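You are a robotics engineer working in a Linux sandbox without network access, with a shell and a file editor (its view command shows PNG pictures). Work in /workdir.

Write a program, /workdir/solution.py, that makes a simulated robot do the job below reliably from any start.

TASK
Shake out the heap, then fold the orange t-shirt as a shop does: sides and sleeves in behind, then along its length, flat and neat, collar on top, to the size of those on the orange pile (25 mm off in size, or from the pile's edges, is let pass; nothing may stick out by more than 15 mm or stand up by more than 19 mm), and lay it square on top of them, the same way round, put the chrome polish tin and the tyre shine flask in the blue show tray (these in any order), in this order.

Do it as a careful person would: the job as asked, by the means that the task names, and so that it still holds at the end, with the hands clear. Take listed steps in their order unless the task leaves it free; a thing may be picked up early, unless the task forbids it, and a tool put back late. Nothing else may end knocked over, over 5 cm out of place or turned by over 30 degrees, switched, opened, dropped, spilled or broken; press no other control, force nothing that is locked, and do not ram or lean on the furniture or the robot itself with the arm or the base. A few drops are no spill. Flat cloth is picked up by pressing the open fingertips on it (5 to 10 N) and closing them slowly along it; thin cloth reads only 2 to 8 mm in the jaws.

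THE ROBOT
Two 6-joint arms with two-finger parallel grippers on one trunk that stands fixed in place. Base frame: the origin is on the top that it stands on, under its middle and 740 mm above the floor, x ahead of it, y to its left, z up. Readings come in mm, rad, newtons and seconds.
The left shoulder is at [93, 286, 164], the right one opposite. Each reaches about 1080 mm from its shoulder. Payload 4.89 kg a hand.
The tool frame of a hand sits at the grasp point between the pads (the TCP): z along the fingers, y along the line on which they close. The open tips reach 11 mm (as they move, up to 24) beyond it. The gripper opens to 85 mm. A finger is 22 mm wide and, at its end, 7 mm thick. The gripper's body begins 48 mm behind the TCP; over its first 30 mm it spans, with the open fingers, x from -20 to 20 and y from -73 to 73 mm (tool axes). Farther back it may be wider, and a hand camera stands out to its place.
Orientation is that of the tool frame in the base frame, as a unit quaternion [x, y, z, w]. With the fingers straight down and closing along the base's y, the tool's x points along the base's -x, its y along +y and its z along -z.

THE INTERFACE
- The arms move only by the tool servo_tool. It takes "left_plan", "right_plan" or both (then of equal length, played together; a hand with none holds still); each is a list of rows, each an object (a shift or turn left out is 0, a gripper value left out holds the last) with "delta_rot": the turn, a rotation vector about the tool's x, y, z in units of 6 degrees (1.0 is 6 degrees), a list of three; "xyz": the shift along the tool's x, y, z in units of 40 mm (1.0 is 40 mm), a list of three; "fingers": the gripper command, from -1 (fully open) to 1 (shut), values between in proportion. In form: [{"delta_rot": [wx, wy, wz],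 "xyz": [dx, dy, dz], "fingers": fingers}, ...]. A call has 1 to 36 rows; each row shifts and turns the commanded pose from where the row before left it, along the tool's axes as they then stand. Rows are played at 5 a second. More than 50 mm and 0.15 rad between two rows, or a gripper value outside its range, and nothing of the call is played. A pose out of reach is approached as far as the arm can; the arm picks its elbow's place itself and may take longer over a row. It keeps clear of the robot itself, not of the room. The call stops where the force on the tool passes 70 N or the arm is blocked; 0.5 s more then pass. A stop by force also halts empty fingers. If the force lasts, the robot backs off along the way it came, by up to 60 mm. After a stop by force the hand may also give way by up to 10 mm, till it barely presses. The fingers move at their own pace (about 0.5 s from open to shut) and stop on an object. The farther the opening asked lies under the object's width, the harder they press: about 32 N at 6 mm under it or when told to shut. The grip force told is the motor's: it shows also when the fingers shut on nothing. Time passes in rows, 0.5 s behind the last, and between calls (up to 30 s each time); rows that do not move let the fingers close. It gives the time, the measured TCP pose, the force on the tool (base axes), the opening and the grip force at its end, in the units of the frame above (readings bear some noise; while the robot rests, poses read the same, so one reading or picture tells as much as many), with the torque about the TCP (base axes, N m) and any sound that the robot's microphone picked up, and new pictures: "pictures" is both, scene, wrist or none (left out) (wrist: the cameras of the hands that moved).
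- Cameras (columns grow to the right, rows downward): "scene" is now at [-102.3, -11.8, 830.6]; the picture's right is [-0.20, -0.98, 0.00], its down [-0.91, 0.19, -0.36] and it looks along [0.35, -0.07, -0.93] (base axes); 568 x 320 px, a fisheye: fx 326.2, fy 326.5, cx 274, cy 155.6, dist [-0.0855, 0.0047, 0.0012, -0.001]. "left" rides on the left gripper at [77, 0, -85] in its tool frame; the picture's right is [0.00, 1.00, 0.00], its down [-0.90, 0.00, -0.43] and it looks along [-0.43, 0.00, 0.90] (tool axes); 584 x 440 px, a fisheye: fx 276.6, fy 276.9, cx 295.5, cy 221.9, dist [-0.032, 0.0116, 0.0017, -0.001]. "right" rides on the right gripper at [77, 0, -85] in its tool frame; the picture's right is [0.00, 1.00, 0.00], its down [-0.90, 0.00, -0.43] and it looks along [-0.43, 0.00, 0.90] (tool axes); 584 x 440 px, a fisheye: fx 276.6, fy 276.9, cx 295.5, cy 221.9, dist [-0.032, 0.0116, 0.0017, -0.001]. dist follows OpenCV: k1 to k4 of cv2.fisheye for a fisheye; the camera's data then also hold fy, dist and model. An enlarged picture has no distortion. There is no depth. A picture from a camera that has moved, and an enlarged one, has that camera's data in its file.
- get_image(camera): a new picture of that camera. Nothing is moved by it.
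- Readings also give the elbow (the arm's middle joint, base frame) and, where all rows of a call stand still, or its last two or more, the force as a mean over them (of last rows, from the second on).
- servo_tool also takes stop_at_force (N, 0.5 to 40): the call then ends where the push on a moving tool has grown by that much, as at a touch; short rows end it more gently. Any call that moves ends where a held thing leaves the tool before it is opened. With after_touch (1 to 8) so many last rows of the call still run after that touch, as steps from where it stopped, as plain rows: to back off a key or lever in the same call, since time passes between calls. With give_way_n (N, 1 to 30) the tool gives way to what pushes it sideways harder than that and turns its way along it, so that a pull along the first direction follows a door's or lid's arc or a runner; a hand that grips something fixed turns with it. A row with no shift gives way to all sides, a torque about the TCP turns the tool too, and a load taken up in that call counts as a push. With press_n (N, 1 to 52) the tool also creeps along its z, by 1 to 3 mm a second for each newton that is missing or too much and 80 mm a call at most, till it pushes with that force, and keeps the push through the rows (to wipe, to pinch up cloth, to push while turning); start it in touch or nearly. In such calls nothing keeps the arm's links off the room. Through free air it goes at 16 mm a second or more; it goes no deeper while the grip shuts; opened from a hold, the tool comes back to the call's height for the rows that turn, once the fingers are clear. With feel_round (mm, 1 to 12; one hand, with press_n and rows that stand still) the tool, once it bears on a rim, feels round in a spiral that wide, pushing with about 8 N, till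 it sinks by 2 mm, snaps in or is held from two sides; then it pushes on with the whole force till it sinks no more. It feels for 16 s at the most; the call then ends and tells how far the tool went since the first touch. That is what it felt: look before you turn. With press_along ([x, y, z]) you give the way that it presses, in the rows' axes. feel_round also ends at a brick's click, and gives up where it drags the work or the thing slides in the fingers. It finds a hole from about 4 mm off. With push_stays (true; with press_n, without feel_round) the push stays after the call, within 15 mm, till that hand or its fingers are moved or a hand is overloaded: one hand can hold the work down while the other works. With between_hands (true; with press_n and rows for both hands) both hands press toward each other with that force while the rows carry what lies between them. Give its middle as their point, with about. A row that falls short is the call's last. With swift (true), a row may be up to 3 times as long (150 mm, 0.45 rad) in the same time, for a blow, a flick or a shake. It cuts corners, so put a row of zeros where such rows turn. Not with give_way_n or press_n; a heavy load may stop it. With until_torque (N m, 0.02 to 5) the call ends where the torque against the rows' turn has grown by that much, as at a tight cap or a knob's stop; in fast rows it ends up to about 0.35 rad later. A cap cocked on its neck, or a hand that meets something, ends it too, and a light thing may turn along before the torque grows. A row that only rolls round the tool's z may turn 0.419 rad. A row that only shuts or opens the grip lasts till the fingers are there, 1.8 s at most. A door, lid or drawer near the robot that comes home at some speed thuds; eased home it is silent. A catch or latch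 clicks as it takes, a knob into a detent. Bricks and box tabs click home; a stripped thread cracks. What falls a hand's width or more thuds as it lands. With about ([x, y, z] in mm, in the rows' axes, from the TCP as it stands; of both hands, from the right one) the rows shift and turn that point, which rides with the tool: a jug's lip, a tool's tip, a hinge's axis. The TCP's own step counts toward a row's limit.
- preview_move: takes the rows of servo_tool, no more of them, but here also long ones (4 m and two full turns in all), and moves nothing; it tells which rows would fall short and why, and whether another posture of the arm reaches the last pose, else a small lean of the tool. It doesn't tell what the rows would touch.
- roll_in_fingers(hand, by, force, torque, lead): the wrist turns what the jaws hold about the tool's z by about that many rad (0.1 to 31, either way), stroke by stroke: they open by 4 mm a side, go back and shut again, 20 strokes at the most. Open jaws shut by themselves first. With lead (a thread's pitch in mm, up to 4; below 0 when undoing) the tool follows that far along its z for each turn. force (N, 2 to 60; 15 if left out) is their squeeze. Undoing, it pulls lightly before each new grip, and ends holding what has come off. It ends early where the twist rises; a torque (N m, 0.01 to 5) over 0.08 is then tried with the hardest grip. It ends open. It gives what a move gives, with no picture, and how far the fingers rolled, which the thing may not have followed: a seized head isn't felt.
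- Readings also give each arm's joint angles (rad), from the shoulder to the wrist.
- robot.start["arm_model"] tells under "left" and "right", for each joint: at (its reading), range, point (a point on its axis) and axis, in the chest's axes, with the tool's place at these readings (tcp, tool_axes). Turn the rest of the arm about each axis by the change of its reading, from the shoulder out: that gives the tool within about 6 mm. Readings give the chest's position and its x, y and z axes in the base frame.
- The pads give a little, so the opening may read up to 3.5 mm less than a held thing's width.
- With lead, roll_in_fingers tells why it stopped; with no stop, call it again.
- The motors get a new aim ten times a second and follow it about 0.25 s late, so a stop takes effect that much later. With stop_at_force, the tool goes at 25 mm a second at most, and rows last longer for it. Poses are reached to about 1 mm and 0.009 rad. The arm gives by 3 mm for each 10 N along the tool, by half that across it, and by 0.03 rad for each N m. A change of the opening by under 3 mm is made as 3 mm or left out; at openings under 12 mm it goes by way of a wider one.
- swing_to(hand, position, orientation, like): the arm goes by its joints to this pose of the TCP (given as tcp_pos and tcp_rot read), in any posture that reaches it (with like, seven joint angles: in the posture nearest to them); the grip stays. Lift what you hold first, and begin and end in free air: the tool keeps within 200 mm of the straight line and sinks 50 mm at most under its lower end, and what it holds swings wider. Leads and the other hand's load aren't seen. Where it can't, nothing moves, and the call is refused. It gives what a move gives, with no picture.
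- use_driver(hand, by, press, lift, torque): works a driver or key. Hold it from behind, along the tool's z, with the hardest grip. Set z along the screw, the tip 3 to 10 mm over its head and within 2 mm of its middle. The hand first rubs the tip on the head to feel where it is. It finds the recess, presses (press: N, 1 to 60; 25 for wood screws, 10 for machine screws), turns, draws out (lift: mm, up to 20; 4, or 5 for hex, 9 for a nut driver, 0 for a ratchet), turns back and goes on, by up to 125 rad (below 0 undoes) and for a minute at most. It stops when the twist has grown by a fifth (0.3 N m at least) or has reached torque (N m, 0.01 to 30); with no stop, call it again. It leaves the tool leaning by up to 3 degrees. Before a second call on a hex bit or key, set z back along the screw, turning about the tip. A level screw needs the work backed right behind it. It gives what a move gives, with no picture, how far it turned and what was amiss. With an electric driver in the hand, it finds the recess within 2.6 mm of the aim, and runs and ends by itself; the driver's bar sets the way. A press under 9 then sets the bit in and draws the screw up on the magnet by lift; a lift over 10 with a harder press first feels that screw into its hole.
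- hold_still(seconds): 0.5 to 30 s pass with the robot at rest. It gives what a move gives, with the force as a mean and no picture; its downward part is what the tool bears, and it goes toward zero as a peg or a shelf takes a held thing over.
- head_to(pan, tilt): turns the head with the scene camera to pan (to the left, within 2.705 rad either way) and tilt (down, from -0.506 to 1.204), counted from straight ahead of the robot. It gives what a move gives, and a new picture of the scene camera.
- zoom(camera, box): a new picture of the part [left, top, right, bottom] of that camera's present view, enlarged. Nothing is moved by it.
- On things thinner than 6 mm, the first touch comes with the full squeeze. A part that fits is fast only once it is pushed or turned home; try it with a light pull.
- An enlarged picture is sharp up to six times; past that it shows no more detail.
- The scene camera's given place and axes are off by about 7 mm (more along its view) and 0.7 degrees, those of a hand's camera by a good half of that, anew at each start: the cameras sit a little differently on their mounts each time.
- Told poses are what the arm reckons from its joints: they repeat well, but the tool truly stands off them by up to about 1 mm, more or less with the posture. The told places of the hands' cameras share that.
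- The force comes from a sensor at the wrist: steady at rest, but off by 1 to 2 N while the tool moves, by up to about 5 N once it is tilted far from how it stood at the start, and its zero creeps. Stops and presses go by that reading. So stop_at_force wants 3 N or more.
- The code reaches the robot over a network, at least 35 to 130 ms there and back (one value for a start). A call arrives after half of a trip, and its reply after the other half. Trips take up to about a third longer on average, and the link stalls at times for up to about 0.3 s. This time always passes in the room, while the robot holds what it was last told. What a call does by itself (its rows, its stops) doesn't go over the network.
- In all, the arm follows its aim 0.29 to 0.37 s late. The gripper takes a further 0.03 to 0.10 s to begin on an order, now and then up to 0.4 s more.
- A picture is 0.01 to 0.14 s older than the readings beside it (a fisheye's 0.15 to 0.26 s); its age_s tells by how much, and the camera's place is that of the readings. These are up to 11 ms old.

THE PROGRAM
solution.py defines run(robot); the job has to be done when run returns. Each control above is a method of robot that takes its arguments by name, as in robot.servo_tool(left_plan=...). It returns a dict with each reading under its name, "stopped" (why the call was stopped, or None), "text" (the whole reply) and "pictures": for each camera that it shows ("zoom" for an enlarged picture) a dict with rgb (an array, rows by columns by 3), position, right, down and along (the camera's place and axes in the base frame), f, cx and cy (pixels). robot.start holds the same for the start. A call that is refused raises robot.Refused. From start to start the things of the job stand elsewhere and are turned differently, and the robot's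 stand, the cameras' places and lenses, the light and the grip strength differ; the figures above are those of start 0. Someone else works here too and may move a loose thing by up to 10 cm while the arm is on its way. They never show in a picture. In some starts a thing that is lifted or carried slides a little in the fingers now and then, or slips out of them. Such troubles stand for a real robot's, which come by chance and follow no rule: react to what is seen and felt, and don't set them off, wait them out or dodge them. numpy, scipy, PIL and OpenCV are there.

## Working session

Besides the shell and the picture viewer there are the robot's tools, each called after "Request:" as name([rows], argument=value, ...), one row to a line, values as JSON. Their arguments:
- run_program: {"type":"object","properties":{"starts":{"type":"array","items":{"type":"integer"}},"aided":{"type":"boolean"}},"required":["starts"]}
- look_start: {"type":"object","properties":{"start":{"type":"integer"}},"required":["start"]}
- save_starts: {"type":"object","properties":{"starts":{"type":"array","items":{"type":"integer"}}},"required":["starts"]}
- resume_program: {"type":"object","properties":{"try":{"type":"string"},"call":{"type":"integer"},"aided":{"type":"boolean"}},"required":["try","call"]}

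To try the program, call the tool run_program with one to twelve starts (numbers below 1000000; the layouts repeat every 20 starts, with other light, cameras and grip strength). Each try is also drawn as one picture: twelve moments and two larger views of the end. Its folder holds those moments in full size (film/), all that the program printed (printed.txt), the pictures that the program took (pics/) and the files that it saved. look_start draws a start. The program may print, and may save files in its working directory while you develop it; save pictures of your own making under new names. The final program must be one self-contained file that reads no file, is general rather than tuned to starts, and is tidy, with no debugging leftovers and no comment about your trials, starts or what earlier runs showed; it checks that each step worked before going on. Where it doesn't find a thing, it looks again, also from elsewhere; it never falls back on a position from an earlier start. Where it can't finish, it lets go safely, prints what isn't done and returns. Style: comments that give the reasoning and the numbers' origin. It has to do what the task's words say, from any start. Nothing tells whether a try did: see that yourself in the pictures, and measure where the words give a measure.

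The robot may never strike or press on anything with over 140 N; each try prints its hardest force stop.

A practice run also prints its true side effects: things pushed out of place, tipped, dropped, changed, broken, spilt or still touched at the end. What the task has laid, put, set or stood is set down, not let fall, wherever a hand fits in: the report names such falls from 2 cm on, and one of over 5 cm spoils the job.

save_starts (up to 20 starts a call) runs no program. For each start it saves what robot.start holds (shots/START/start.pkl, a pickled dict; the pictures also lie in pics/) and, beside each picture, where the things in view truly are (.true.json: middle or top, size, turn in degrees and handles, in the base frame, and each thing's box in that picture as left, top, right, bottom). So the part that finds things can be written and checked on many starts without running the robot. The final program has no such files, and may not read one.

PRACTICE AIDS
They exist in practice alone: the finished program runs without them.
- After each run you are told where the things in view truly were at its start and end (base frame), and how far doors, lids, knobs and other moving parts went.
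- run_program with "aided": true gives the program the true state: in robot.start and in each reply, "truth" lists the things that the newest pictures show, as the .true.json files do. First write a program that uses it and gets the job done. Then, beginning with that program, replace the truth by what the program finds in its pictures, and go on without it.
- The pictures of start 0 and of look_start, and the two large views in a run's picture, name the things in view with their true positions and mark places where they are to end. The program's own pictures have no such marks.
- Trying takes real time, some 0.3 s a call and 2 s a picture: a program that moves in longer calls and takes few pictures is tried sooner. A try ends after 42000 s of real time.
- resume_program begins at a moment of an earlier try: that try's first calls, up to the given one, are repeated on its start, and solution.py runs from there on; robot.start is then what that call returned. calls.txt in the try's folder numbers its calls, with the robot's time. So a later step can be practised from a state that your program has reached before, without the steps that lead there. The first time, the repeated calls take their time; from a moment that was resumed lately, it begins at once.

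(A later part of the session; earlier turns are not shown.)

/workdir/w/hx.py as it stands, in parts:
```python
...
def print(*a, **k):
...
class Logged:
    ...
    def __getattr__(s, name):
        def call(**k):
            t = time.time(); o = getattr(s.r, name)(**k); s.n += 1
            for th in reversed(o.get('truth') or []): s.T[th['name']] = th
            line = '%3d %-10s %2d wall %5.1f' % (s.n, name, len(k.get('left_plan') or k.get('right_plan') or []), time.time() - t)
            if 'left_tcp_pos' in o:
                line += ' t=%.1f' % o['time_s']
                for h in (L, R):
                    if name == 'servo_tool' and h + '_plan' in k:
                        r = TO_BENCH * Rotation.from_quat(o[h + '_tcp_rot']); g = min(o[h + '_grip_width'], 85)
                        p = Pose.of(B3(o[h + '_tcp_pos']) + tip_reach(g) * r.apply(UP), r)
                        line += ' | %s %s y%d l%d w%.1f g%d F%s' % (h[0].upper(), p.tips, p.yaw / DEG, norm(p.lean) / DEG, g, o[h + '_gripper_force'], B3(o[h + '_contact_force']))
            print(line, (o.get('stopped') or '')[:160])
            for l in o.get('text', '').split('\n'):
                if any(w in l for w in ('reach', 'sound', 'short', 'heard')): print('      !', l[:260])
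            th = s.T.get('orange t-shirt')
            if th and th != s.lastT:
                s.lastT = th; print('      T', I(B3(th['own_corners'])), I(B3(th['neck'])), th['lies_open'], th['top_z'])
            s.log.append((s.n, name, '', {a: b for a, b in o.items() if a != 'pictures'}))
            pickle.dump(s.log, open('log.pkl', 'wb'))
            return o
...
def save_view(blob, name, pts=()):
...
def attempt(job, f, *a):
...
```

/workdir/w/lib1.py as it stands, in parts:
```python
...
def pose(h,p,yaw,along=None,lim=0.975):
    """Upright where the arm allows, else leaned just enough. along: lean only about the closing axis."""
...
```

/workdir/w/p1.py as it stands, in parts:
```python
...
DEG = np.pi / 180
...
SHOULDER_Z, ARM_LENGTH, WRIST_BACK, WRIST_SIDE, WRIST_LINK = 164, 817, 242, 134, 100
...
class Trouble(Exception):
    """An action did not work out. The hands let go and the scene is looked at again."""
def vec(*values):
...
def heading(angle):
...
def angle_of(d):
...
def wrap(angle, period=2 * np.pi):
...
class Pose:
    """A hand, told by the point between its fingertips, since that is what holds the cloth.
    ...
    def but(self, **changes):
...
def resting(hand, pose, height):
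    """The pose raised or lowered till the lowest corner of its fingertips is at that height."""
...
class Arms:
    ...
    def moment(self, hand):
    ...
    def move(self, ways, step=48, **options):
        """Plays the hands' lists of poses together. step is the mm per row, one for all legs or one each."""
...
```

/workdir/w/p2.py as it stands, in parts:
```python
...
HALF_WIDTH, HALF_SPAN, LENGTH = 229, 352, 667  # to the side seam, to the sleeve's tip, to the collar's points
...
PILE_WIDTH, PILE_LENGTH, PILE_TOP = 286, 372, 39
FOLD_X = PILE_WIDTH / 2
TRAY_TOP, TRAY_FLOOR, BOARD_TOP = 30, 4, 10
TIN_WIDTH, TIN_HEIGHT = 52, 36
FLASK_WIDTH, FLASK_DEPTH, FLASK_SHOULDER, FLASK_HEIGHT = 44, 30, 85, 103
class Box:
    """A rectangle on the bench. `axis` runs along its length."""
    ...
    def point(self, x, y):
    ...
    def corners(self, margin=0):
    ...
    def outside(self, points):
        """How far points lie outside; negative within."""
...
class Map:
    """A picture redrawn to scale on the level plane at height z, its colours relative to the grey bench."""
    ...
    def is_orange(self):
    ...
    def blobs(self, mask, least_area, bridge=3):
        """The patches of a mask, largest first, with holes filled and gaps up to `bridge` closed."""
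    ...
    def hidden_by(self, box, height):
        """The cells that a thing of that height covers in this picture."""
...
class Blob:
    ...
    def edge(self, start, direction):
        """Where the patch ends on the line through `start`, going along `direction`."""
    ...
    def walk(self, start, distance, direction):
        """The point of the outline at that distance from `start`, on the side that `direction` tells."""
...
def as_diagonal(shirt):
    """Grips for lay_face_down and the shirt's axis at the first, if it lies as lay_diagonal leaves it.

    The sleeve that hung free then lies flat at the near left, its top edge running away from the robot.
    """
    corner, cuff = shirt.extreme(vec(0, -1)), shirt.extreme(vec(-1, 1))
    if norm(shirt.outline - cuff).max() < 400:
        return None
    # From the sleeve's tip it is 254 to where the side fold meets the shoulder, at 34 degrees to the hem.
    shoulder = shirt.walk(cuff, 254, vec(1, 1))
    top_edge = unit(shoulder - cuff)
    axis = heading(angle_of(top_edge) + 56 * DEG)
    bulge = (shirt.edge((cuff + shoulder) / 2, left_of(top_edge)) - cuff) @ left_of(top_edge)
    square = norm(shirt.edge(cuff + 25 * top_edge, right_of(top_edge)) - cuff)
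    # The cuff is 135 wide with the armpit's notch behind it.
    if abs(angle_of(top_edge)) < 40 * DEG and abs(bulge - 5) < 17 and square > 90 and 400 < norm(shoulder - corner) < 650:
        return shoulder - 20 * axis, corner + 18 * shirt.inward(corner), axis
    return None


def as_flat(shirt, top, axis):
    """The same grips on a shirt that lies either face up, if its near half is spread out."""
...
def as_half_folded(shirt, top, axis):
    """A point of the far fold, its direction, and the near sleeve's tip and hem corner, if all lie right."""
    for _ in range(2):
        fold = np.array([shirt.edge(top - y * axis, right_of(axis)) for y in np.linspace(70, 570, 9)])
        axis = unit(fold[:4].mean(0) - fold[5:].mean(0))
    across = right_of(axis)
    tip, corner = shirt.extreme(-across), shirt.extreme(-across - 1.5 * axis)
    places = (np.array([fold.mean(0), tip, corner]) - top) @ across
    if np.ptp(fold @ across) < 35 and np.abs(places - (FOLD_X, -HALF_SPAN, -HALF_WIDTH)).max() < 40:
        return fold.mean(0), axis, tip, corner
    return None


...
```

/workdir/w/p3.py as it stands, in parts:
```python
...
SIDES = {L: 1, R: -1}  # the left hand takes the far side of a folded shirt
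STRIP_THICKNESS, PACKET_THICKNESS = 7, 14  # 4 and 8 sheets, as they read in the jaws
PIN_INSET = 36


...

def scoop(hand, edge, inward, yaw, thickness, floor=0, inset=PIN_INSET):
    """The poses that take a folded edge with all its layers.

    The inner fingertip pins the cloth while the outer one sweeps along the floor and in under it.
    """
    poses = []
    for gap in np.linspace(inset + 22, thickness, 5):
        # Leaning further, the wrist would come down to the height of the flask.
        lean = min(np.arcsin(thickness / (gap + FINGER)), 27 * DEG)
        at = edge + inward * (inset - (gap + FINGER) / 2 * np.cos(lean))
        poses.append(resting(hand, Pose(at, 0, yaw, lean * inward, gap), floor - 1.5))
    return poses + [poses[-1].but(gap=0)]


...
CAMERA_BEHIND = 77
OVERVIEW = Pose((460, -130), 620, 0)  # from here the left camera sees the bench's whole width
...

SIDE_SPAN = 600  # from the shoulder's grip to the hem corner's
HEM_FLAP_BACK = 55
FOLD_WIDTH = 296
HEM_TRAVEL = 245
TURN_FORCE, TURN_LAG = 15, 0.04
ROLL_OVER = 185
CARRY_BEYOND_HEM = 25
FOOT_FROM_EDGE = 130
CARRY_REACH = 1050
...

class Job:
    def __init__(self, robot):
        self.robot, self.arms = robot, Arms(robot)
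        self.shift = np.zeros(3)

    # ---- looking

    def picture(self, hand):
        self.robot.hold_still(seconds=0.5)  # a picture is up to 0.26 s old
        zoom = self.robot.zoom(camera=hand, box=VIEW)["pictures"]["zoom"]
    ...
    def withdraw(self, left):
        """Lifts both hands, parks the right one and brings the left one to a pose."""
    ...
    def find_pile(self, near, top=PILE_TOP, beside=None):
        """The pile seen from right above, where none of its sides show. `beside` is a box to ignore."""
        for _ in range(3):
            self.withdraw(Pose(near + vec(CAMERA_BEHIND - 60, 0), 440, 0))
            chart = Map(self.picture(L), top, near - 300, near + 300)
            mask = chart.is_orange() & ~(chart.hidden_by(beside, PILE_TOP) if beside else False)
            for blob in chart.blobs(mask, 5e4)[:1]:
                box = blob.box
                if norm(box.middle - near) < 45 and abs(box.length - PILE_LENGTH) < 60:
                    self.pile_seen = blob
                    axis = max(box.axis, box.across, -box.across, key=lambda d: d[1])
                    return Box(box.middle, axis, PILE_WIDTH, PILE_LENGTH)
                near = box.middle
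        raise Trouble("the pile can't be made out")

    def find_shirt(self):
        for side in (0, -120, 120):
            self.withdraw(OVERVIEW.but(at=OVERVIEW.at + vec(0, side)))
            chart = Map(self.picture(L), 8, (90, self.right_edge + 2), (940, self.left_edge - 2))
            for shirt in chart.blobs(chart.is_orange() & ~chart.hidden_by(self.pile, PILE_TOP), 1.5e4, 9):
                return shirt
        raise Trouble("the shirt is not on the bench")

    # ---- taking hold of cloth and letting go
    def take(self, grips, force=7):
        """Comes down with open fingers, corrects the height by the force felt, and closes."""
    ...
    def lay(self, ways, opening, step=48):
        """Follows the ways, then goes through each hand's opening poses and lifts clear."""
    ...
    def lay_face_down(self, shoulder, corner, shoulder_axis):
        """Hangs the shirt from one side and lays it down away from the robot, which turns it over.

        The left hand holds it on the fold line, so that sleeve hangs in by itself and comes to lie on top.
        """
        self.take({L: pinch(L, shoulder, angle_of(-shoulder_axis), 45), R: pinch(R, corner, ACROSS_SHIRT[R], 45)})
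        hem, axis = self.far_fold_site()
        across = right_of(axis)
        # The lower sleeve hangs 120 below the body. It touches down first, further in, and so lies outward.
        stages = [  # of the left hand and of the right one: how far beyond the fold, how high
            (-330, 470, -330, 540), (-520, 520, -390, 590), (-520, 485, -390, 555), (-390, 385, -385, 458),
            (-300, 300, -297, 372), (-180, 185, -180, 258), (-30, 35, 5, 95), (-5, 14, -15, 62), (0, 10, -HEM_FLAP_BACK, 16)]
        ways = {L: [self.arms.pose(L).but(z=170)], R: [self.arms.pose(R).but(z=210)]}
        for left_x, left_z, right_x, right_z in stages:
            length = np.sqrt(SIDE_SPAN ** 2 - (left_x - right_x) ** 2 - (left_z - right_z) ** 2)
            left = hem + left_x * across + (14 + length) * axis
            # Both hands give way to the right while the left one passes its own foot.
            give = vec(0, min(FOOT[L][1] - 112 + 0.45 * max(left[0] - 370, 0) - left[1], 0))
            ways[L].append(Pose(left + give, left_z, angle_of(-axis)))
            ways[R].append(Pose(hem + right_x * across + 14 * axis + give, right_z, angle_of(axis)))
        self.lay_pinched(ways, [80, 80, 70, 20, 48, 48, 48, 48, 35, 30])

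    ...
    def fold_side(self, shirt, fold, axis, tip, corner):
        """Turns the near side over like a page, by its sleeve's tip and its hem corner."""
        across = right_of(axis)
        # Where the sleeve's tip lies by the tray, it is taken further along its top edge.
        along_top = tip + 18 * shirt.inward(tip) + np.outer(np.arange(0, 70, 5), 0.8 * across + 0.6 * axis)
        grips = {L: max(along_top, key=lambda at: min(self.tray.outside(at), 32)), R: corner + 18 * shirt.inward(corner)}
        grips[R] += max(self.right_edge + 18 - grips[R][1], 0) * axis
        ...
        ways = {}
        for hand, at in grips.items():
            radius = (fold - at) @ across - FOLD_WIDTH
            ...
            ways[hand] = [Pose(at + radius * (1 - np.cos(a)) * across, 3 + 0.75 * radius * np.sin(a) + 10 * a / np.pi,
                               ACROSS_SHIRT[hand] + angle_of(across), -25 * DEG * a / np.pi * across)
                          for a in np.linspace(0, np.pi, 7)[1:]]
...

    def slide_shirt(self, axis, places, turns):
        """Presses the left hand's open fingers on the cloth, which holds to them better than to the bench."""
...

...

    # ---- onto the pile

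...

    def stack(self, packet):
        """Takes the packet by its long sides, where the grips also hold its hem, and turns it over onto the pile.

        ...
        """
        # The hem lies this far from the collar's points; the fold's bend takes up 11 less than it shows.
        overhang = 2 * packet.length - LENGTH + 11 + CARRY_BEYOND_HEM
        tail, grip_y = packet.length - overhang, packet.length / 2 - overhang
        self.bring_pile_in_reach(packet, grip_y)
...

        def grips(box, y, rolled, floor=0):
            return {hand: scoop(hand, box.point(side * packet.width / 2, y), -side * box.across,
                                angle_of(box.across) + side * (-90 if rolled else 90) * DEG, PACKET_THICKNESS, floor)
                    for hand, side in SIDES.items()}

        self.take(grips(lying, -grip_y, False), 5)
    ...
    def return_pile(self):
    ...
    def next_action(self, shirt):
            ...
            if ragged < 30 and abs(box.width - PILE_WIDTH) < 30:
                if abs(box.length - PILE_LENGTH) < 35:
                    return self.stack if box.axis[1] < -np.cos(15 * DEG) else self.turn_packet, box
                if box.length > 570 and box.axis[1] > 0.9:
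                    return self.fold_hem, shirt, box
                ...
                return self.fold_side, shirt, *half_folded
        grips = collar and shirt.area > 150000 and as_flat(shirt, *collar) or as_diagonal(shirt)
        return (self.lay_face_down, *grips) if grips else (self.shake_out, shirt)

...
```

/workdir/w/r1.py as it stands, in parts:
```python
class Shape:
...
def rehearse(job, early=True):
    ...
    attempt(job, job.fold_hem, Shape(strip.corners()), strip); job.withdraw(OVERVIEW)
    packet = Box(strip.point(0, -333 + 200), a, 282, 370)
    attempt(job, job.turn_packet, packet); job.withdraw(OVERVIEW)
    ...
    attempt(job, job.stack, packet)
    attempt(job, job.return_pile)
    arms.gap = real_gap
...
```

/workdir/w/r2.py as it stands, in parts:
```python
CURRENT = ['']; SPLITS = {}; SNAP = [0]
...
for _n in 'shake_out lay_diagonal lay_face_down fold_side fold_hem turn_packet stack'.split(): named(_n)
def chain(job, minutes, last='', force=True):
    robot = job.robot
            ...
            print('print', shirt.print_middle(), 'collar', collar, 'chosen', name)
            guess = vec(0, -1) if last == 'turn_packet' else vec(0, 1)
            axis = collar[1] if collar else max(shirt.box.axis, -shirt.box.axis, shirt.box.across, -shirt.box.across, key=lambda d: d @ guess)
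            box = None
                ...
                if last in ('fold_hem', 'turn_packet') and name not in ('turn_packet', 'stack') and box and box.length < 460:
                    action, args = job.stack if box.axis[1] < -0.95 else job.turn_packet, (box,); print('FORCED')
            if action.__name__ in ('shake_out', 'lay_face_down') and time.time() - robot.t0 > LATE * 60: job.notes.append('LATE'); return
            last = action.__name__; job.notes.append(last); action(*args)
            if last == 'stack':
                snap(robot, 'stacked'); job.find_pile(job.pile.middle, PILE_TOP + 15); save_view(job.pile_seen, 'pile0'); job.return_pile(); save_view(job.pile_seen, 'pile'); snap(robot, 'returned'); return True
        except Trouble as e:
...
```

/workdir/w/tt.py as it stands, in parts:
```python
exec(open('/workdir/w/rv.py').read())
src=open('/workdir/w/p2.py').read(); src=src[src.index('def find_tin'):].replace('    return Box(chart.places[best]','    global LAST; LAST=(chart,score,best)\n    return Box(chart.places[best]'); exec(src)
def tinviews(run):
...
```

```bash
cd /workdir && grep -n "press_n" w/e4.py w/lib1.py w/e3.py | head -5; grep -h -m6 -n "press" runs/007_start1/calls.txt | cut -c1-200; cp w/p3.py w/p3_012.py; cp w/p2.py w/p2_012.py
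python3 - <<'EOF'
import re
p=open('/workdir/w/p3.py').read()
def sub(a,b,cnt=1):
    global p
    assert p.count(a)>=1,a
    p=p.replace(a,b)
sub('''SIDE_SPAN = 600  # from the shoulder's grip to the hem corner's
HEM_FLAP_BACK = 55
FOLD_WIDTH = 296
HEM_TRAVEL = 245
TURN_FORCE, TURN_LAG = 15, 0.04
ROLL_OVER = 185
CARRY_BEYOND_HEM = 25
''','''SIDE_SPAN = 610  # from the shoulder's grip to the hem corner's
HEM_AHEAD = 20
HEM_FLAP_BACK = 62
FOLD_WIDTH = 294
SLEEVE_LEAN = 25
HEM_TRAVEL = 278
SLIDE_FORCE, TURN_RADIUS, TURN_LAG = 8, 85, 3 * DEG
ROLL_OVER = 195
CARRY_BEYOND_HEM = 25
''')
sub('PIN_INSET = 36\n','PIN_INSET = 48\n')
sub('def scoop(hand, edge, inward, yaw, thickness, floor=0, inset=PIN_INSET):','def scoop(hand, edge, inward, yaw, thickness, inset, floor=0):')
# --- find_shirt with a closer look
sub('''    def find_shirt(self):
        for side in (0, -120, 120):
            self.withdraw(OVERVIEW.but(at=OVERVIEW.at + vec(0, side)))
            chart = Map(self.picture(L), 8, (90, self.right_edge + 2), (940, self.left_edge - 2))
            for shirt in chart.blobs(chart.is_orange() & ~chart.hidden_by(self.pile, PILE_TOP), 1.5e4, 9):
                return shirt
        raise Trouble("the shirt is not on the bench")
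''','''    def shirt_from(self, pose, z):
        self.withdraw(pose)
        chart = Map(self.picture(L), z, (90, self.right_edge + 2), (940, self.left_edge - 2))
        return next(iter(chart.blobs(chart.is_orange() & ~chart.hidden_by(self.pile, PILE_TOP), 1.5e4, 9)), None)

    def find_shirt(self):
        for side in (0, -120, 120):
            shirt = self.shirt_from(OVERVIEW.but(at=OVERVIEW.at + vec(0, side)), 8)
            if shirt and shirt.fill > 0.8 and shirt.box.width > 240 and shirt.box.length < 470:
                # A packet is some 35 mm high, so its outline is true only from right above.
                shirt = self.shirt_from(above(shirt.middle), 18)
            if shirt:
                return shirt
        raise Trouble("the shirt is not on the bench")
''')
sub('self.withdraw(Pose(near + vec(CAMERA_BEHIND - 60, 0), 440, 0))','self.withdraw(above(near))')
sub('''class Job:
''','''def above(point):
    """A hand's pose from which a folded shirt at that point fills the part of its picture that is used."""
    return Pose(point + vec(CAMERA_BEHIND - 60, 0), 440, 0)


class Job:
''')
sub('''                    return Box(box.middle, axis, PILE_WIDTH, PILE_LENGTH)''','''                    return Box(box.middle + 4 * axis, axis, PILE_WIDTH, PILE_LENGTH)''')
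# --- lay_face_down
sub('''            (-330, 470, -330, 540), (-520, 520, -390, 590), (-520, 485, -390, 555), (-390, 385, -385, 458),
            (-300, 300, -297, 372), (-180, 185, -180, 258), (-30, 35, 5, 95), (-5, 14, -15, 62), (0, 10, -HEM_FLAP_BACK, 16)]''',
'''            (-330, 470, -330, 540), (-520, 520, -390 + HEM_AHEAD, 590), (-520, 485, -390 + HEM_AHEAD, 555), (-390, 385, -385 + HEM_AHEAD, 458),
            (-300, 300, -297 + HEM_AHEAD, 372), (-180, 185, -180 + HEM_AHEAD, 258), (-30, 35, 5 + HEM_AHEAD / 2, 95), (-5, 14, -15, 62), (0, 10, -HEM_FLAP_BACK, 16)]''')
sub('''ACROSS_SHIRT[hand] + angle_of(across), -25 * DEG * a / np.pi * across)''','''ACROSS_SHIRT[hand] + angle_of(across), -{L: SLEEVE_LEAN, R: 25}[hand] * DEG * a / np.pi * across)''')
a=p.index('    def slide_shirt('); b=p.index('    # ---- onto the pile')
p=p[:a]+'''    def slide_shirt(self, ways):
        """Follows the ways with shut fingers pressed on the cloth, which holds to them better than to the bench."""
        arms = self.arms
        ways = {hand: [resting(hand, pose.but(gap=0), 11) for pose in way] for hand, way in ways.items()}
        arms.move({hand: [way[0].but(z=z) for z in (200, 70, way[0].z)] for hand, way in ways.items()}, [140, 100, 30])
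        arms.move({hand: [arms.pose(hand)] * 3 for hand in ways}, press_n=SLIDE_FORCE)
        sunk = {hand: way[0].z - arms.pose(hand).z for hand, way in ways.items()}
        arms.move({hand: [pose.but(z=pose.z - sunk[hand]) for pose in way[1:]] for hand, way in ways.items()}, 30,
                  press_n=SLIDE_FORCE)
        arms.move({hand: [arms.pose(hand).but(z=z) for z in (25, 70)] for hand in ways})

    def fold_hem(self, shirt, strip):
        """Turns the hem end over onto the back, after drawing the strip clear of the left arm by it."""
        axis, across = strip.axis, strip.across
        edges = {hand: shirt.edge(strip.point(side * (strip.width / 2 - 42), 0), -axis) for hand, side in SIDES.items()}
        lacking = self.right_edge + 26 - min(edge[1] for edge in edges.values())
        if lacking > 0:  # the outer fingers need that much of the bench
            start = Pose(strip.point(0, strip.length / 2 - 190), 0, angle_of(-axis))
            # What hangs over the edge isn't seen, and the cloth follows 10 mm late.
            return self.slide_shirt({L: [start, start.but(at=start.at + (lacking + max(LENGTH + 15 - strip.length, 0) + 18) * axis)]})
        self.take(grips := {hand: scoop(hand, edges[hand], axis, angle_of(across) - np.pi * (hand == L), STRIP_THICKNESS, 32)
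                            for hand in (L, R)}, 5)
        # A slanting hem has to end up slanting the other way for the fold to be square.
        slant = (edges[L] - edges[R]) @ axis
        # Leaning back, the right wrist must stay right of v = -30 to clear the left upper arm.
        back = np.clip((-50 - edges[R][1] - HEM_TRAVEL - slant) / WRIST_BACK / DEG, 0, 30)
        stages = [  # how far towards the collar, how high; the lean that way, the lean that keeps the wrists apart; how far over
            (-50, 60, 15, 0, 0), (-235, 165, -15, 0, 0), (-110, 205, -5, 0, 0.2), (90, 195, -back / 2, 4, 0.7),
            (HEM_TRAVEL - 55, 125, -back, 6, 1), (HEM_TRAVEL, 35, -back, 7, 1)]
        ways = {hand: [held.but(at=held.at + (y - SIDES[hand] * over * slant) * axis, z=z,
                                lean=(lean * axis - SIDES[hand] * apart * across) * DEG)
                       for y, z, lean, apart, over in stages] for hand, (*_, held) in grips.items()}
        self.lay(ways, {hand: [way[-1].but(at=way[-1].at + y * axis, z=z, gap=35) for y, z in ((0, 37), (5, 40), (15, 50))]
                        for hand, way in ways.items()})

    def turn_packet(self, packet):
        """Turns its collar to the right, so that turning it over brings the collar to the left, like the pile's.

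        The hands go round each other, which they can do for a good quarter of a turn at a time.
        """
        whole = wrap(-90 * DEG - angle_of(packet.axis) + 30 * DEG) - 30 * DEG
        turn = whole / 2 if whole < -110 * DEG else whole
        # Its rounded corners sweep a circle of 225 about its centre of weight. They may hang over the bench's edge for a moment.
        pivot, home = packet.point(0, -18), vec(self.things_end + 228, self.right_edge + 245)
        sites = [home - vec(0, dv) for dv in range(0, 90, 5)]
        site = next((site for site in sites if self.pile.outside(site + 225 * heading(np.arange(0, 2, 0.05)).T).min() > 5), sites[-1])
        turns = np.linspace(0, turn + np.sign(turn) * TURN_LAG, 7)
        stages = [(pivot, 0)] + [(site, t) for t in turns] + [(home, turns[-1])] * int(turn == whole)
        ways = {L: [], R: []}
        for centre, turned in stages:
            line = 50 * DEG - turn / 2 + turned  # from the right hand to the left one
            for hand, side in SIDES.items():
                outward = side * heading(line)
                ways[hand].append(Pose(centre + TURN_RADIUS * outward, 0, line - np.pi * (hand == L), -10 * DEG * outward))
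        self.slide_shirt(ways)

'''+p[b:]
sub('''        self.take(grips := {hand: scoop(hand, edges[hand], axis, angle_of(across) - np.pi * (hand == L), STRIP_THICKNESS, 32)
                            for hand in (L, R)}, 5)
''','''        grips = {hand: scoop(hand, edges[hand], axis, angle_of(across) - np.pi * (hand == L), STRIP_THICKNESS, 32) for hand in (L, R)}
        self.take(grips, 5)
''')
sub('''    def stack(self, packet):''','''    def stack(self, shirt, packet):''')
sub('''        # The hem lies this far from the collar's points; the fold's bend takes up 11 less than it shows.
        overhang = 2 * packet.length - LENGTH + 11 + CARRY_BEYOND_HEM
''','''        # The hem lies this far from the collar's points.
        overhang = 2 * packet.length - LENGTH - 8 + CARRY_BEYOND_HEM
''')
sub('''        def grips(box, y, rolled, floor=0):
            return {hand: scoop(hand, box.point(side * packet.width / 2, y), -side * box.across,
                                angle_of(box.across) + side * (-90 if rolled else 90) * DEG, PACKET_THICKNESS, floor)
                    for hand, side in SIDES.items()}
''','''        sides = {hand: (shirt.edge(lying.point(0, -grip_y), side * lying.across) - lying.middle) @ lying.across
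                 for hand, side in SIDES.items()}

        def grips(box, y, rolled, floor=0):
            return {hand: scoop(hand, box.point(sides[hand], y), -side * box.across,
                                angle_of(box.across) + side * (-90 if rolled else 90) * DEG, PACKET_THICKNESS, PIN_INSET, floor)
                    for hand, side in SIDES.items()}
''')
sub('''                if abs(box.length - PILE_LENGTH) < 35:
                    return self.stack if box.axis[1] < -np.cos(15 * DEG) else self.turn_packet, box
''','''                if abs(box.length - PILE_LENGTH) < 35:
                    return (self.stack, shirt, box) if box.axis[1] < -np.cos(15 * DEG) else (self.turn_packet, box)
''')
sub('''grips = collar and shirt.area > 150000 and as_flat(shirt, *collar) or as_diagonal(shirt)''','''grips = collar and shirt.area > 150000 and as_flat(shirt, *collar) or shirt.fill < 0.75 and as_diagonal(shirt)''')
open('/workdir/w/p3.py','w').write(p)
p=open('/workdir/w/p2.py').read()
sub('''shoulder = shirt.walk(cuff, 254, vec(1, 1))''','''shoulder = shirt.walk(cuff, CUFF_TO_FOLD, vec(1, 1))''')
sub('''FOLD_X = PILE_WIDTH / 2
''','''FOLD_X = PILE_WIDTH / 2
CUFF_TO_FOLD = 242
''')
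sub('''np.abs(places - (FOLD_X, -HALF_SPAN, -HALF_WIDTH)).max() < 40:''','''(np.abs(places - (FOLD_X, -HALF_SPAN, -HALF_WIDTH)) < (35, 60, 70)).all():''')
open('/workdir/w/p2.py','w').write(p)
EOF
python3 w/ov.py '012_*/v_0[1-9]*.png' 2>&1 | cut -c1-130; grep -h "find_shirt Blob" runs/01[02]_start*/log.txt | awk '{print $(NF-4),$(NF-2),$NF}' | sort -k2 -n | awk '$2>110000 && $2<145000' | tr '\n' ';'
```

```text
w/lib1.py:110:    return b.play(rows,note+' shut',press_n=force)
012_start0/v_01_shake_out.png lay_face_down 116901 print None collar None [array([583.1,  72.1]), array([ 375.8, -391.8]), array([
012_start0/v_02_lay_face_down.png fold_side 263709 print None collar [array([581.2, 232.2]), array([0.1, 1. ])] [array([688.2, -88
012_start0/v_03_fold_side.png fold_hem 181707 print None collar [array([571.5, 227.8]), array([0.1, 1. ])] []
012_start0/v_04_fold_hem.png fold_hem 180285 print None collar [array([575.2, 253.2]), array([0.1, 1. ])] []
012_start0/v_05_fold_hem.png fold_hem 180141 print None collar [array([573. , 262.2]), array([0.1, 1. ])] []
012_start0/v_06_fold_hem.png shake_out 109611 print None collar [array([583.5,  10.2]), array([0.2, 1. ])] []
012_start0/v_07_turn_packet.png turn_packet 102386 print None collar [array([ 516. , -438.2]), array([ 0.2, -1. ])] []
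012_start0/v_08_turn_packet.png stack 101443 print None collar [array([ 469.5, -433. ]), array([-0.1, -1. ])] []
012_start1/v_01_shake_out.png lay_face_down 137369 print None collar None [array([568.3,  53.2]), array([ 396.6, -450.2]), array([
012_start1/v_02_lay_face_down.png fold_side 264215 print None collar [array([606. , 213.5]), array([0.1, 1. ])] [array([ 720. , -1
012_start1/v_03_fold_side.png fold_hem 190374 print None collar [array([600.8, 212. ]), array([0.1, 1. ])] []
012_start1/v_04_fold_hem.png shake_out 113946 print None collar [array([593.2, -44.5]), array([0.1, 1. ])] []
012_start1/v_05_turn_packet.png stack 104746 print None collar [array([ 521.2, -478.8]), array([ 0., -1.])] []
012_start17/v_01_shake_out.png lay_face_down 112945 print None collar None [array([582.4,  60.4]), array([ 348.1, -440.7]), array(
012_start17/v_02_lay_face_down.png fold_side 258579 print None collar [array([492. , 192.5]), array([0.1, 1. ])] [array([ 620.3, -
012_start17/v_03_fold_side.png fold_hem 185319 print None collar [array([480. , 188.8]), array([0.1, 1. ])] []
012_start17/v_04_fold_hem.png fold_hem 182844 print None collar [array([477.8, 207.5]), array([0., 1.])] []
012_start17/v_05_fold_hem.png fold_hem 181815 print None collar [array([477. , 210.5]), array([0., 1.])] []
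012_start17/v_06_fold_hem.png shake_out 109653 print None collar [array([484.5, -37.8]), array([0.1, 1. ])] []
012_start17/v_07_turn_packet.png shake_out 100935 print None collar None []
012_start18/v_01_shake_out.png lay_face_down 134606 print None collar None [array([560.6,  56.3]), array([ 426. , -444.5]), array(
012_start18/v_02_lay_face_down.png fold_side 263090 print None collar [array([511.5, 218. ]), array([-0.1,  1. ])] [array([687. , 
012_start18/v_03_fold_side.png fold_hem 186052 print None collar [array([504.8, 213.5]), array([-0.1,  1. ])] []
012_start18/v_04_fold_hem.png turn_packet 109190 print None collar [array([542.2, -44.5]), array([-0.,  1.])] []
012_start18/v_05_turn_packet.png turn_packet 102980 print None collar [array([ 603.8, -475. ]), array([ 0.1, -1. ])] []
012_start18/v_06_turn_packet.png stack 102807 print None collar [array([ 555. , -477.2]), array([-0.1, -1. ])] []
012_start6/v_01_shake_out.png lay_face_down 133258 print None collar None [array([591. ,  57.7]), array([ 450.4, -443.6]), array([
012_start6/v_02_lay_face_down.png fold_side 254774 print None collar [array([606. , 211.2]), array([0.1, 1. ])] [array([ 740. , -1
012_start6/v_03_fold_side.png fold_hem 176928 print None collar [array([598.5, 208.2]), array([0.1, 1. ])] []
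012_start6/v_04_fold_hem.png shake_out 108261 print None collar [array([555.8, -39.2]), array([0.1, 1. ])] []
012_start6/v_05_turn_packet.png turn_packet 100946 print None collar [array([ 669.8, -429.2]), array([ 0.6, -0.8])] []
012_start6/v_06_turn_packet.png stack 98381 print None collar [array([ 540. , -466.8]), array([-0.1, -1. ])] []
012_start7/v_01_shake_out.png lay_face_down 133587 print None collar [array([723.8,   4.2]), array([0.5, 0.8])] [array([569.6,  20
012_start7/v_02_lay_face_down.png fold_side 259548 print None collar [array([612. , 209.8]), array([0., 1.])] [array([ 743.7, -113
012_start7/v_03_fold_side.png fold_hem 180227 print None collar [array([610.5, 206. ]), array([0., 1.])] []
012_start7/v_04_fold_hem.png fold_hem 179653 print None collar [array([610.5, 211.2]), array([0.1, 1. ])] []
012_start7/v_05_fold_hem.png shake_out 110124 print None collar [array([585. , -45.2]), array([0., 1.])] []
012_start7/v_06_turn_packet.png shake_out 98779 print None collar None []
012_start7/v_07_trouble.png shake_out 95499 print None collar None []
298x406) 110124 0.91);376x378) 111746 0.79);325x564) 112945 0.61);302x418) 113946 0.90);405x499) 116901 0.58);350x554) 119490 0.62);376x403) 121059 0.80);376x417) 121176 0.77);393x544) 121180 0.57);402x508) 122593 0.60);350x523) 129321 0.70);455x475) 130191 0.60);459x493) 131006 0.58);424x539) 133258 0.58);449x497) 133587 0.60);422x538) 134606 0.59);468x508) 135956 0.57);366x483) 136055 0.77);474x504) 137369 0.57);
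```

```bash
cd /workdir && python3 w/ov.py '012_*/v_01*.png' | cut -c1-200; grep -h "== lay_face_down" runs/012_*/log.txt
```

```text
012_start0/v_01_shake_out.png lay_face_down 116901 print None collar None [array([583.1,  72.1]), array([ 375.8, -391.8]), array([0.4, 0.9])]
012_start1/v_01_shake_out.png lay_face_down 137369 print None collar None [array([568.3,  53.2]), array([ 396.6, -450.2]), array([0.5, 0.9])]
012_start17/v_01_shake_out.png lay_face_down 112945 print None collar None [array([582.4,  60.4]), array([ 348.1, -440.7]), array([0.4, 0.9])]
012_start18/v_01_shake_out.png lay_face_down 134606 print None collar None [array([560.6,  56.3]), array([ 426. , -444.5]), array([0.5, 0.9])]
012_start6/v_01_shake_out.png lay_face_down 133258 print None collar None [array([591. ,  57.7]), array([ 450.4, -443.6]), array([0.5, 0.9])]
012_start7/v_01_shake_out.png lay_face_down 133587 print None collar [array([723.8,   4.2]), array([0.5, 0.8])] [array([569.6,  20.3]), array([ 455.7, -446.5]), array([0.5, 0.9])]
== lay_face_down ([596.3  70.8], [ 375.8 -391.8], [0.4 0.9]) min 15.3
== lay_face_down ([580.1  51.8], [ 396.6 -450.2], [0.5 0.9]) min 16.4
== lay_face_down ([595.7  59.1], [ 348.1 -440.7], [0.4 0.9]) min 17.2
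== lay_face_down ([572.4  54.9], [ 426.  -444.5], [0.5 0.9]) min 16.6
== lay_face_down ([604.1  54.8], [ 450.4 -443.6], [0.5 0.9]) min 18.0
== lay_face_down ([581.4  18.9], [ 455.7 -446.5], [0.5 0.9]) min 14.8
```

View /workdir/w/t.png

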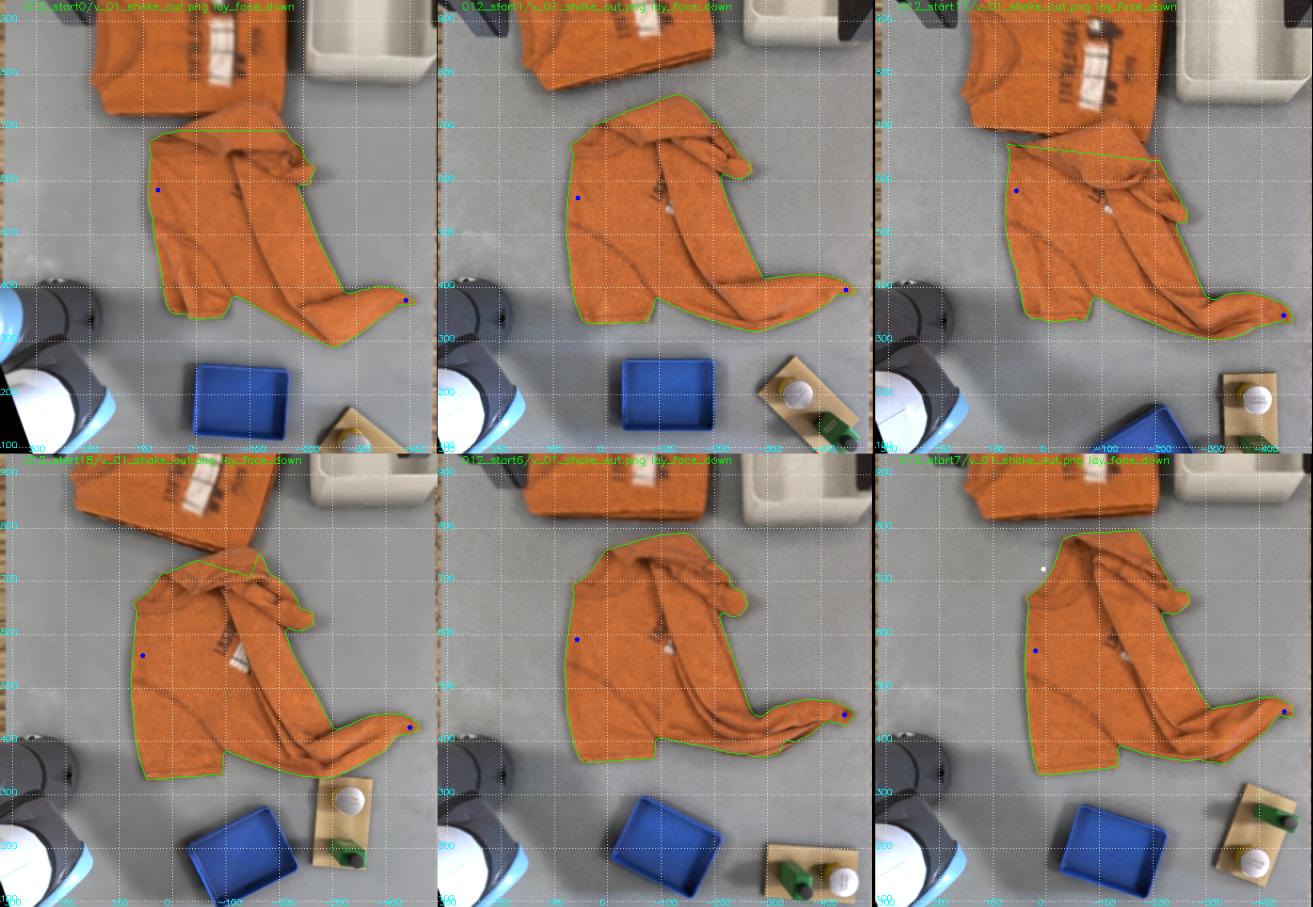

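```bash
cd /workdir && sed -i 's/^CUFF_TO_FOLD = 242/CUFF_TO_FOLD = 240/' w/p2.py && python3 - <<'EOF'
p=open('/workdir/w/r1.py').read()
a=p.index("    packet = Box(strip.point(0, -333 + 200)"); b=p.index("    attempt(job, job.return_pile)")
p=p[:a]+'''    packet = Box(strip.point(0, -333 + 200), a, 282, 376)
    attempt(job, job.turn_packet, packet); job.withdraw(OVERVIEW)
    attempt(job, job.turn_packet, Box(vec(job.things_end + 246, edge + 235), heading(5 * DEG), 282, 376)); job.withdraw(OVERVIEW)
    packet = Box(vec(job.things_end + 228, edge + 227), heading(-88 * DEG), 282, 376)
    attempt(job, job.stack, Shape(packet.corners()), packet)
'''+p[b:]
open('/workdir/w/r1.py','w').write(p)
p=open('/workdir/w/r2.py').read()
def sub(a,b):
    global p
    assert a in p,a
    p=p.replace(a,b)
sub('''def chain(job''','''def stereo(job, name, at, z, d):
    two = []
    for k in (-0.5, 0.5):
        job.withdraw(Pose(at + vec(17, 0) + k * vec(*d), z, 0)); P = job.picture(L); two.append(vars(P))
    pickle.dump(two, open('st_%02d_%s.pkl' % (SNAP[0], name), 'wb'))
_take = Job.take
def _take_seen(self, grips, force=7):
    _take(self, grips, force)
    if CURRENT[0] == 'stack':
        for h in grips: cv2.imwrite('g_%02d_%s.png' % (SNAP[0], h), self.robot.get_image(camera=h)['pictures'][h]['rgb'][:, :, ::-1])
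Job.take = _take_seen
def chain(job''')
sub('''            guess = vec(0, -1) if last == 'turn_packet' else vec(0, 1)
''','''            guess = heading((90 - 90 * min(job.notes.count('turn_packet'), 2)) * DEG) if last == 'turn_packet' else vec(0, 1)
''')
sub('''action, args = job.stack if box.axis[1] < -0.95 else job.turn_packet, (box,); print('FORCED')''','''action, args = (job.stack, (shirt, box)) if box.axis[1] < -0.95 else (job.turn_packet, (box,)); print('FORCED')''')
sub('''            last = action.__name__; job.notes.append(last); action(*args)''','''            if action.__name__ != last and action.__name__ in ('fold_hem', 'turn_packet', 'stack'):
                if action.__name__ == 'fold_hem': stereo(job, last, shirt.middle - vec(0, 20), 560, (0, 150))
                else: stereo(job, last, shirt.middle, 420, (0, 130))
            last = action.__name__; job.notes.append(last); action(*args)''')
sub('''save_view(job.pile_seen, 'pile0'); job.return_pile()''','''save_view(job.pile_seen, 'pile0'); stereo(job, 'stack', job.pile.middle, 440, (0, 130)); job.return_pile()''')
open('/workdir/w/r2.py','w').write(p)
EOF
cat > w/v13.py <<'EOF'
SPLITS.update({'lay_face_down': [5], 'fold_hem': [2], 'stack': [3, 5, 9]})
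REHEARSE = []; MINUTES = 85; LATE = 45
VARIANTS = {1: dict(SIDE_SPAN=608), 7: dict(SIDE_SPAN=614, SLEEVE_LEAN=55), 3: dict(PIN_INSET=40),
            16: dict(SIDE_SPAN=620, SLEEVE_LEAN=55, ROLL_OVER=210), 9: dict(HEM_FLAP_BACK=50, HEM_AHEAD=35, HEM_TRAVEL=290), 10: dict(SIDE_SPAN=614, PIN_INSET=56, SLEEVE_LEAN=45)}
EOF
python3 w/dry.py 1 0 3 17 18 7; grep -E 'START|IKFAIL|JUMP|CLOSE|TROUBLE|^==' /tmp/dry/log.txt | cut -c1-90 | grep -B1 -E 'START|IKFAIL|JUMP|CLOSE|TROUBLE' | grep -v '^--' | head -70
```

```text
START 1
== slide_pile (Box([921.   4.] 14.0deg 286x372)) min 0.0
START 0
== slide_pile (Box([850.  21.] 0.0deg 286x372)) min 0.0
START 3
== far_fold_site () min 0.0
   JUMP left 3 [ 0.3  0.1 -0.2 -0.1  0.   0.7]
   JUMP left 4 [ 0.3  0.1 -0.2 -0.1 -0.   0.7]
== slide_pile (Box([941.  70.] -1.0deg 286x372)) min 0.0
START 17
== slide_pile (Box([815. -23.] -6.0deg 286x372)) min 0.0
START 18
== slide_pile (Box([916.  -4.] -17.0deg 286x372)) min 0.0
START 7
```

```bash
cd /workdir && awk '/START 7/{f=1} f' /tmp/dry/log.txt | sed -e 's/servo_tool/s/; s/  */ /g; s/\.[0-9]\([] ,]\)/\1/g' | cut -c1-200 | awk '/== fold_hem/{f=1} f' | head -40; cat w/p1.py w/p2.py w/p3.py w/hx.py w/r1.py w/r2.py w/v13.py > solution.py; python3 -c "compile(open('/workdir/solution.py').read(),'s','exec')"; sed -n 100,112p w/lib1.py
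```

```text
== fold_hem (<Shape object at 0x7f0f619c6710>, Box([ 592. -122.] 0.0deg 276x667)) min 0.0
 13 s 10 wall 0 t=30 | L [ 688. -453 57] y-180 l6 w54 g0 F[ 0 -0 -0] | R [ 496. -453 57] y0 l6 w54 g0 F[-0 -0 -0] 
 14 s 2 wall 0 t=31 | L [ 688. -453 2] y-180 l6 w54 g0 F[ 0 -0 -0] | R [ 496. -453 2] y0 l6 w54 g0 F[-0 -0 -0] 
 15 s 7 wall 0 t=33 | L [ 688. -429 1] y-180 l26 w3 g0 F[ 0 -0 -0] | R [ 496. -429 1] y0 l26 w3 g0 F[-0 -0 -0] 
 16 s 27 wall 0 t=39 | L [ 688. -136 95. ] y-180 l30 w35 g0 F[ 0 -0 -0] | R [ 496. -136 95. ] y0 l30 w35 g0 F[-0 -0 -0] 
 17 s 11 wall 0 t=42 | L [ 460. -130. 620.] y0 l0 w85 g0 F[ 0 -0 -0] | R [ 60. -480. 390.] y45 l0 w85 g0 F[-0 -0 -0] 
== turn_packet (Box([ 592. -255.] 0.0deg 282x376)) min 0.0
== slide_shirt (((<Pose object at 0x7f0f6b3a7070>, <Pose object at 0x7f0f6b3a5a20>, <Pose object at 0x7f0f6b3a6ac0>, <Pose object at 0x7f0f6b3a71c0>, <Pose object at 0x7f0f6b3a7000>, <Pose object at 0
 18 s 9 wall 0 t=45 | L [ 584 -188 12] y-85 l9 w3 g0 F[ 0 -0 -0] | R [ 599 -357 12] y94 l9 w3 g0 F[-0 -0 -0] 
 19 s 3 wall 0 t=46 | L [ 584 -188 12] y-85 l9 w3 g0 F[ 0 -0 -0] | R [ 599 -357 12] y94 l9 w3 g0 F[-0 -0 -0] 
 20 s 14 wall 0 t=49 | L [ 632 -247. 12] y-178 l10 w3 g0 F[ 0 -0 -0] | R [ 463 -253. 12] y2 l10 w3 g0 F[-0 -0 -0] 
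 21 s 2 wall 0 t=50 | L [ 632 -247. 69] y-178 l9 w3 g0 F[ 0 -0 -0] | R [ 463 -253. 69] y2 l9 w3 g0 F[-0 -0 -0] 
 22 s 11 wall 0 t=53 | L [ 460. -130. 620.] y0 l0 w85 g0 F[ 0 -0 -0] | R [ 60. -480. 390.] y44 l0 w85 g0 F[-0 -0 -0] 
== turn_packet (Box([ 566. -260.] -85.0deg 282x376)) min 0.0
== slide_shirt (((<Pose object at 0x7f0f6b3a67b0>, <Pose object at 0x7f0f6b3a6b30>, <Pose object at 0x7f0f6b3a6970>, <Pose object at 0x7f0f6b3a7000>, <Pose object at 0x7f0f6b3a5a20>, <Pose object at 0
 23 s 8 wall 0 t=55 | L [ 537. -177 12] y-82 l9 w3 g0 F[ 0 -0 -0] | R [ 559 -345 12] y97 l9 w3 g0 F[-0 -0 -0] 
 24 s 3 wall 0 t=56 | L [ 537. -177 12] y-82 l9 w3 g0 F[ 0 -0 -0] | R [ 559 -345 12] y97 l9 w3 g0 F[-0 -0 -0] 
 25 s 20 wall 0 t=61 | L [ 633. -250 12] y179 l10 w3 g0 F[ 0 -0 -0] | R [ 463. -249 12] y0 l10 w3 g0 F[-0 -0 -0] 
 26 s 2 wall 0 t=62 | L [ 633. -250 69] y179 l10 w3 g0 F[ 0 -0 -0] | R [ 463. -249 69] y0 l10 w3 g0 F[-0 -0 -0] 
 27 s 11 wall 0 t=65 | L [ 460. -130. 620.] y0 l0 w85 g0 F[ 0 -0 -0] | R [ 60. -480. 390.] y45 l0 w85 g0 F[-0 -0 -0] 
== stack (<Shape object at 0x7f0f619f1f40>, Box([ 548. -268.] -178.0deg 282x376)) min 0.0
 28 s 6 wall 0 t=67 | L [964. -23. 440.] y0 l0 w85 g0 F[ 0 -0 -0] | R [ 60. -480. 390.] y45 l0 w85 g0 F[-0 -0 -0] 
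== slide_pile (Box([832 -36] 9.9deg 286x372)) min 0.0
 29 s 5 wall 0 t=68 | L [1123 3 80. ] y4 l0 w85 g0 F[ 0 -0 -0] 
 30 s 20 wall 0 t=73 | L [1005 7 90. ] y9 l0 w85 g0 F[ 0 -0 -0] 
 31 s 4 wall 0 t=74 | L [849 -36 440. ] y0 l0 w85 g0 F[ 0 -0 -0] | R [ 60. -480. 390.] y45 l0 w85 g0 F[-0 -0 -0] 
 32 s 8 wall 0 t=76 | L [ 681 -349 61] y91 l10 w70 g0 F[ 0 -0 -0] | R [ 420 -358 61] y-87 l10 w70 g0 F[-0 -0 -0] 
 33 s 2 wall 0 t=77 | L [ 681 -349 6] y91 l10 w70 g0 F[ 0 -0 -0] | R [ 420 -358 6] y-87 l10 w70 g0 F[-0 -0 -0] 
 34 s 6 wall 0 t=79 | L [ 653 -350 3] y92 l26 w3 g0 F[ 0 -0 -0] | R [ 448 -357 3] y-88 l26 w3 g0 F[-0 -0 -0] 
 35 s 36 wall 0 t=87 | L [ 917 -197 357. ] y-83 l18 w3 g0 F[ 0 -0 -0] | R [ 715 -228 357. ] y96 l38 w3 g0 F[-0 -0 -0] 
 36 s 25 wall 0 t=93 | L [969 114 155] y-78 l18 w70 g0 F[ 0 -0 -0] | R [666 -19 166] y99 l25 w70 g0 F[-0 -0 -0] 
== return_pile () min 0.0
 37 s 8 wall 0 t=95 | L [849 -36 440. ] y0 l0 w85 g0 F[ 0 -0 -0] | R [ 60. -480. 390.] y45 l0 w85 g0 F[-0 -0 -0] 
== slide_pile (Box([947. -23.] 4.0deg 286x372)) min 0.0
 38 s 5 wall 0 t=96 | L [655. -53 80. ] y9 l20 w85 g0 F[ 0 -0 -0] 
 39 s 20 wall 0 t=101 | L [768 -21 90. ] y4 l19 w85 g0 F[ 0 -0 -0] 
 40 s 5 wall 0 t=103 | L [964. -23. 440.] y0 l0 w85 g0 F[ 0 -0 -0] | R [ 60. -480. 390.] y45 l0 w85 g0 F[-0 -0 -0] 
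    for h,(p,yaw) in at.items():
        p,R=pose(h,np.r_[p[:2],25],yaw,along=True,lim=0.985); z=R.apply([0,0,1.]); t=np.arccos(-z[2])
        p=np.r_[p[:2],z0+tip(w)*np.cos(t)+11*np.sin(t)]
        if t>0.01: p[:2]-=unit(z[:2])*(tip(w)*np.sin(t)-11*np.cos(t)*min(1,t/0.3))
        print('  pinch',h,touv(p).round(),'tilt',np.degrees(t).round())
        mid=(b.pos(h)+p)/2; mid[2]=max(b.pos(h)[2]*0.6,280)
        over[h]=[pose(h,mid,yaw)+(gw(w),),(p+[0,0,130],R),(p+[0,0,70],R)]; low[h]=(p,R)
    b.move(over,note+' over',step=130,pictures='wrist')
    b.move(low,note+' down',step=40)
    rows={h:[(b.pos(h),b.rot(h),None)]*pre+[(b.pos(h),b.rot(h),gw(w*(1-i/steps))) for i in range(1,steps+1)] for h in at}
    return b.play(rows,note+' shut',press_n=force)
def carry(b,way,yaws,note,step=48,**k):
    """way: list of dicts hand -> point"""
```

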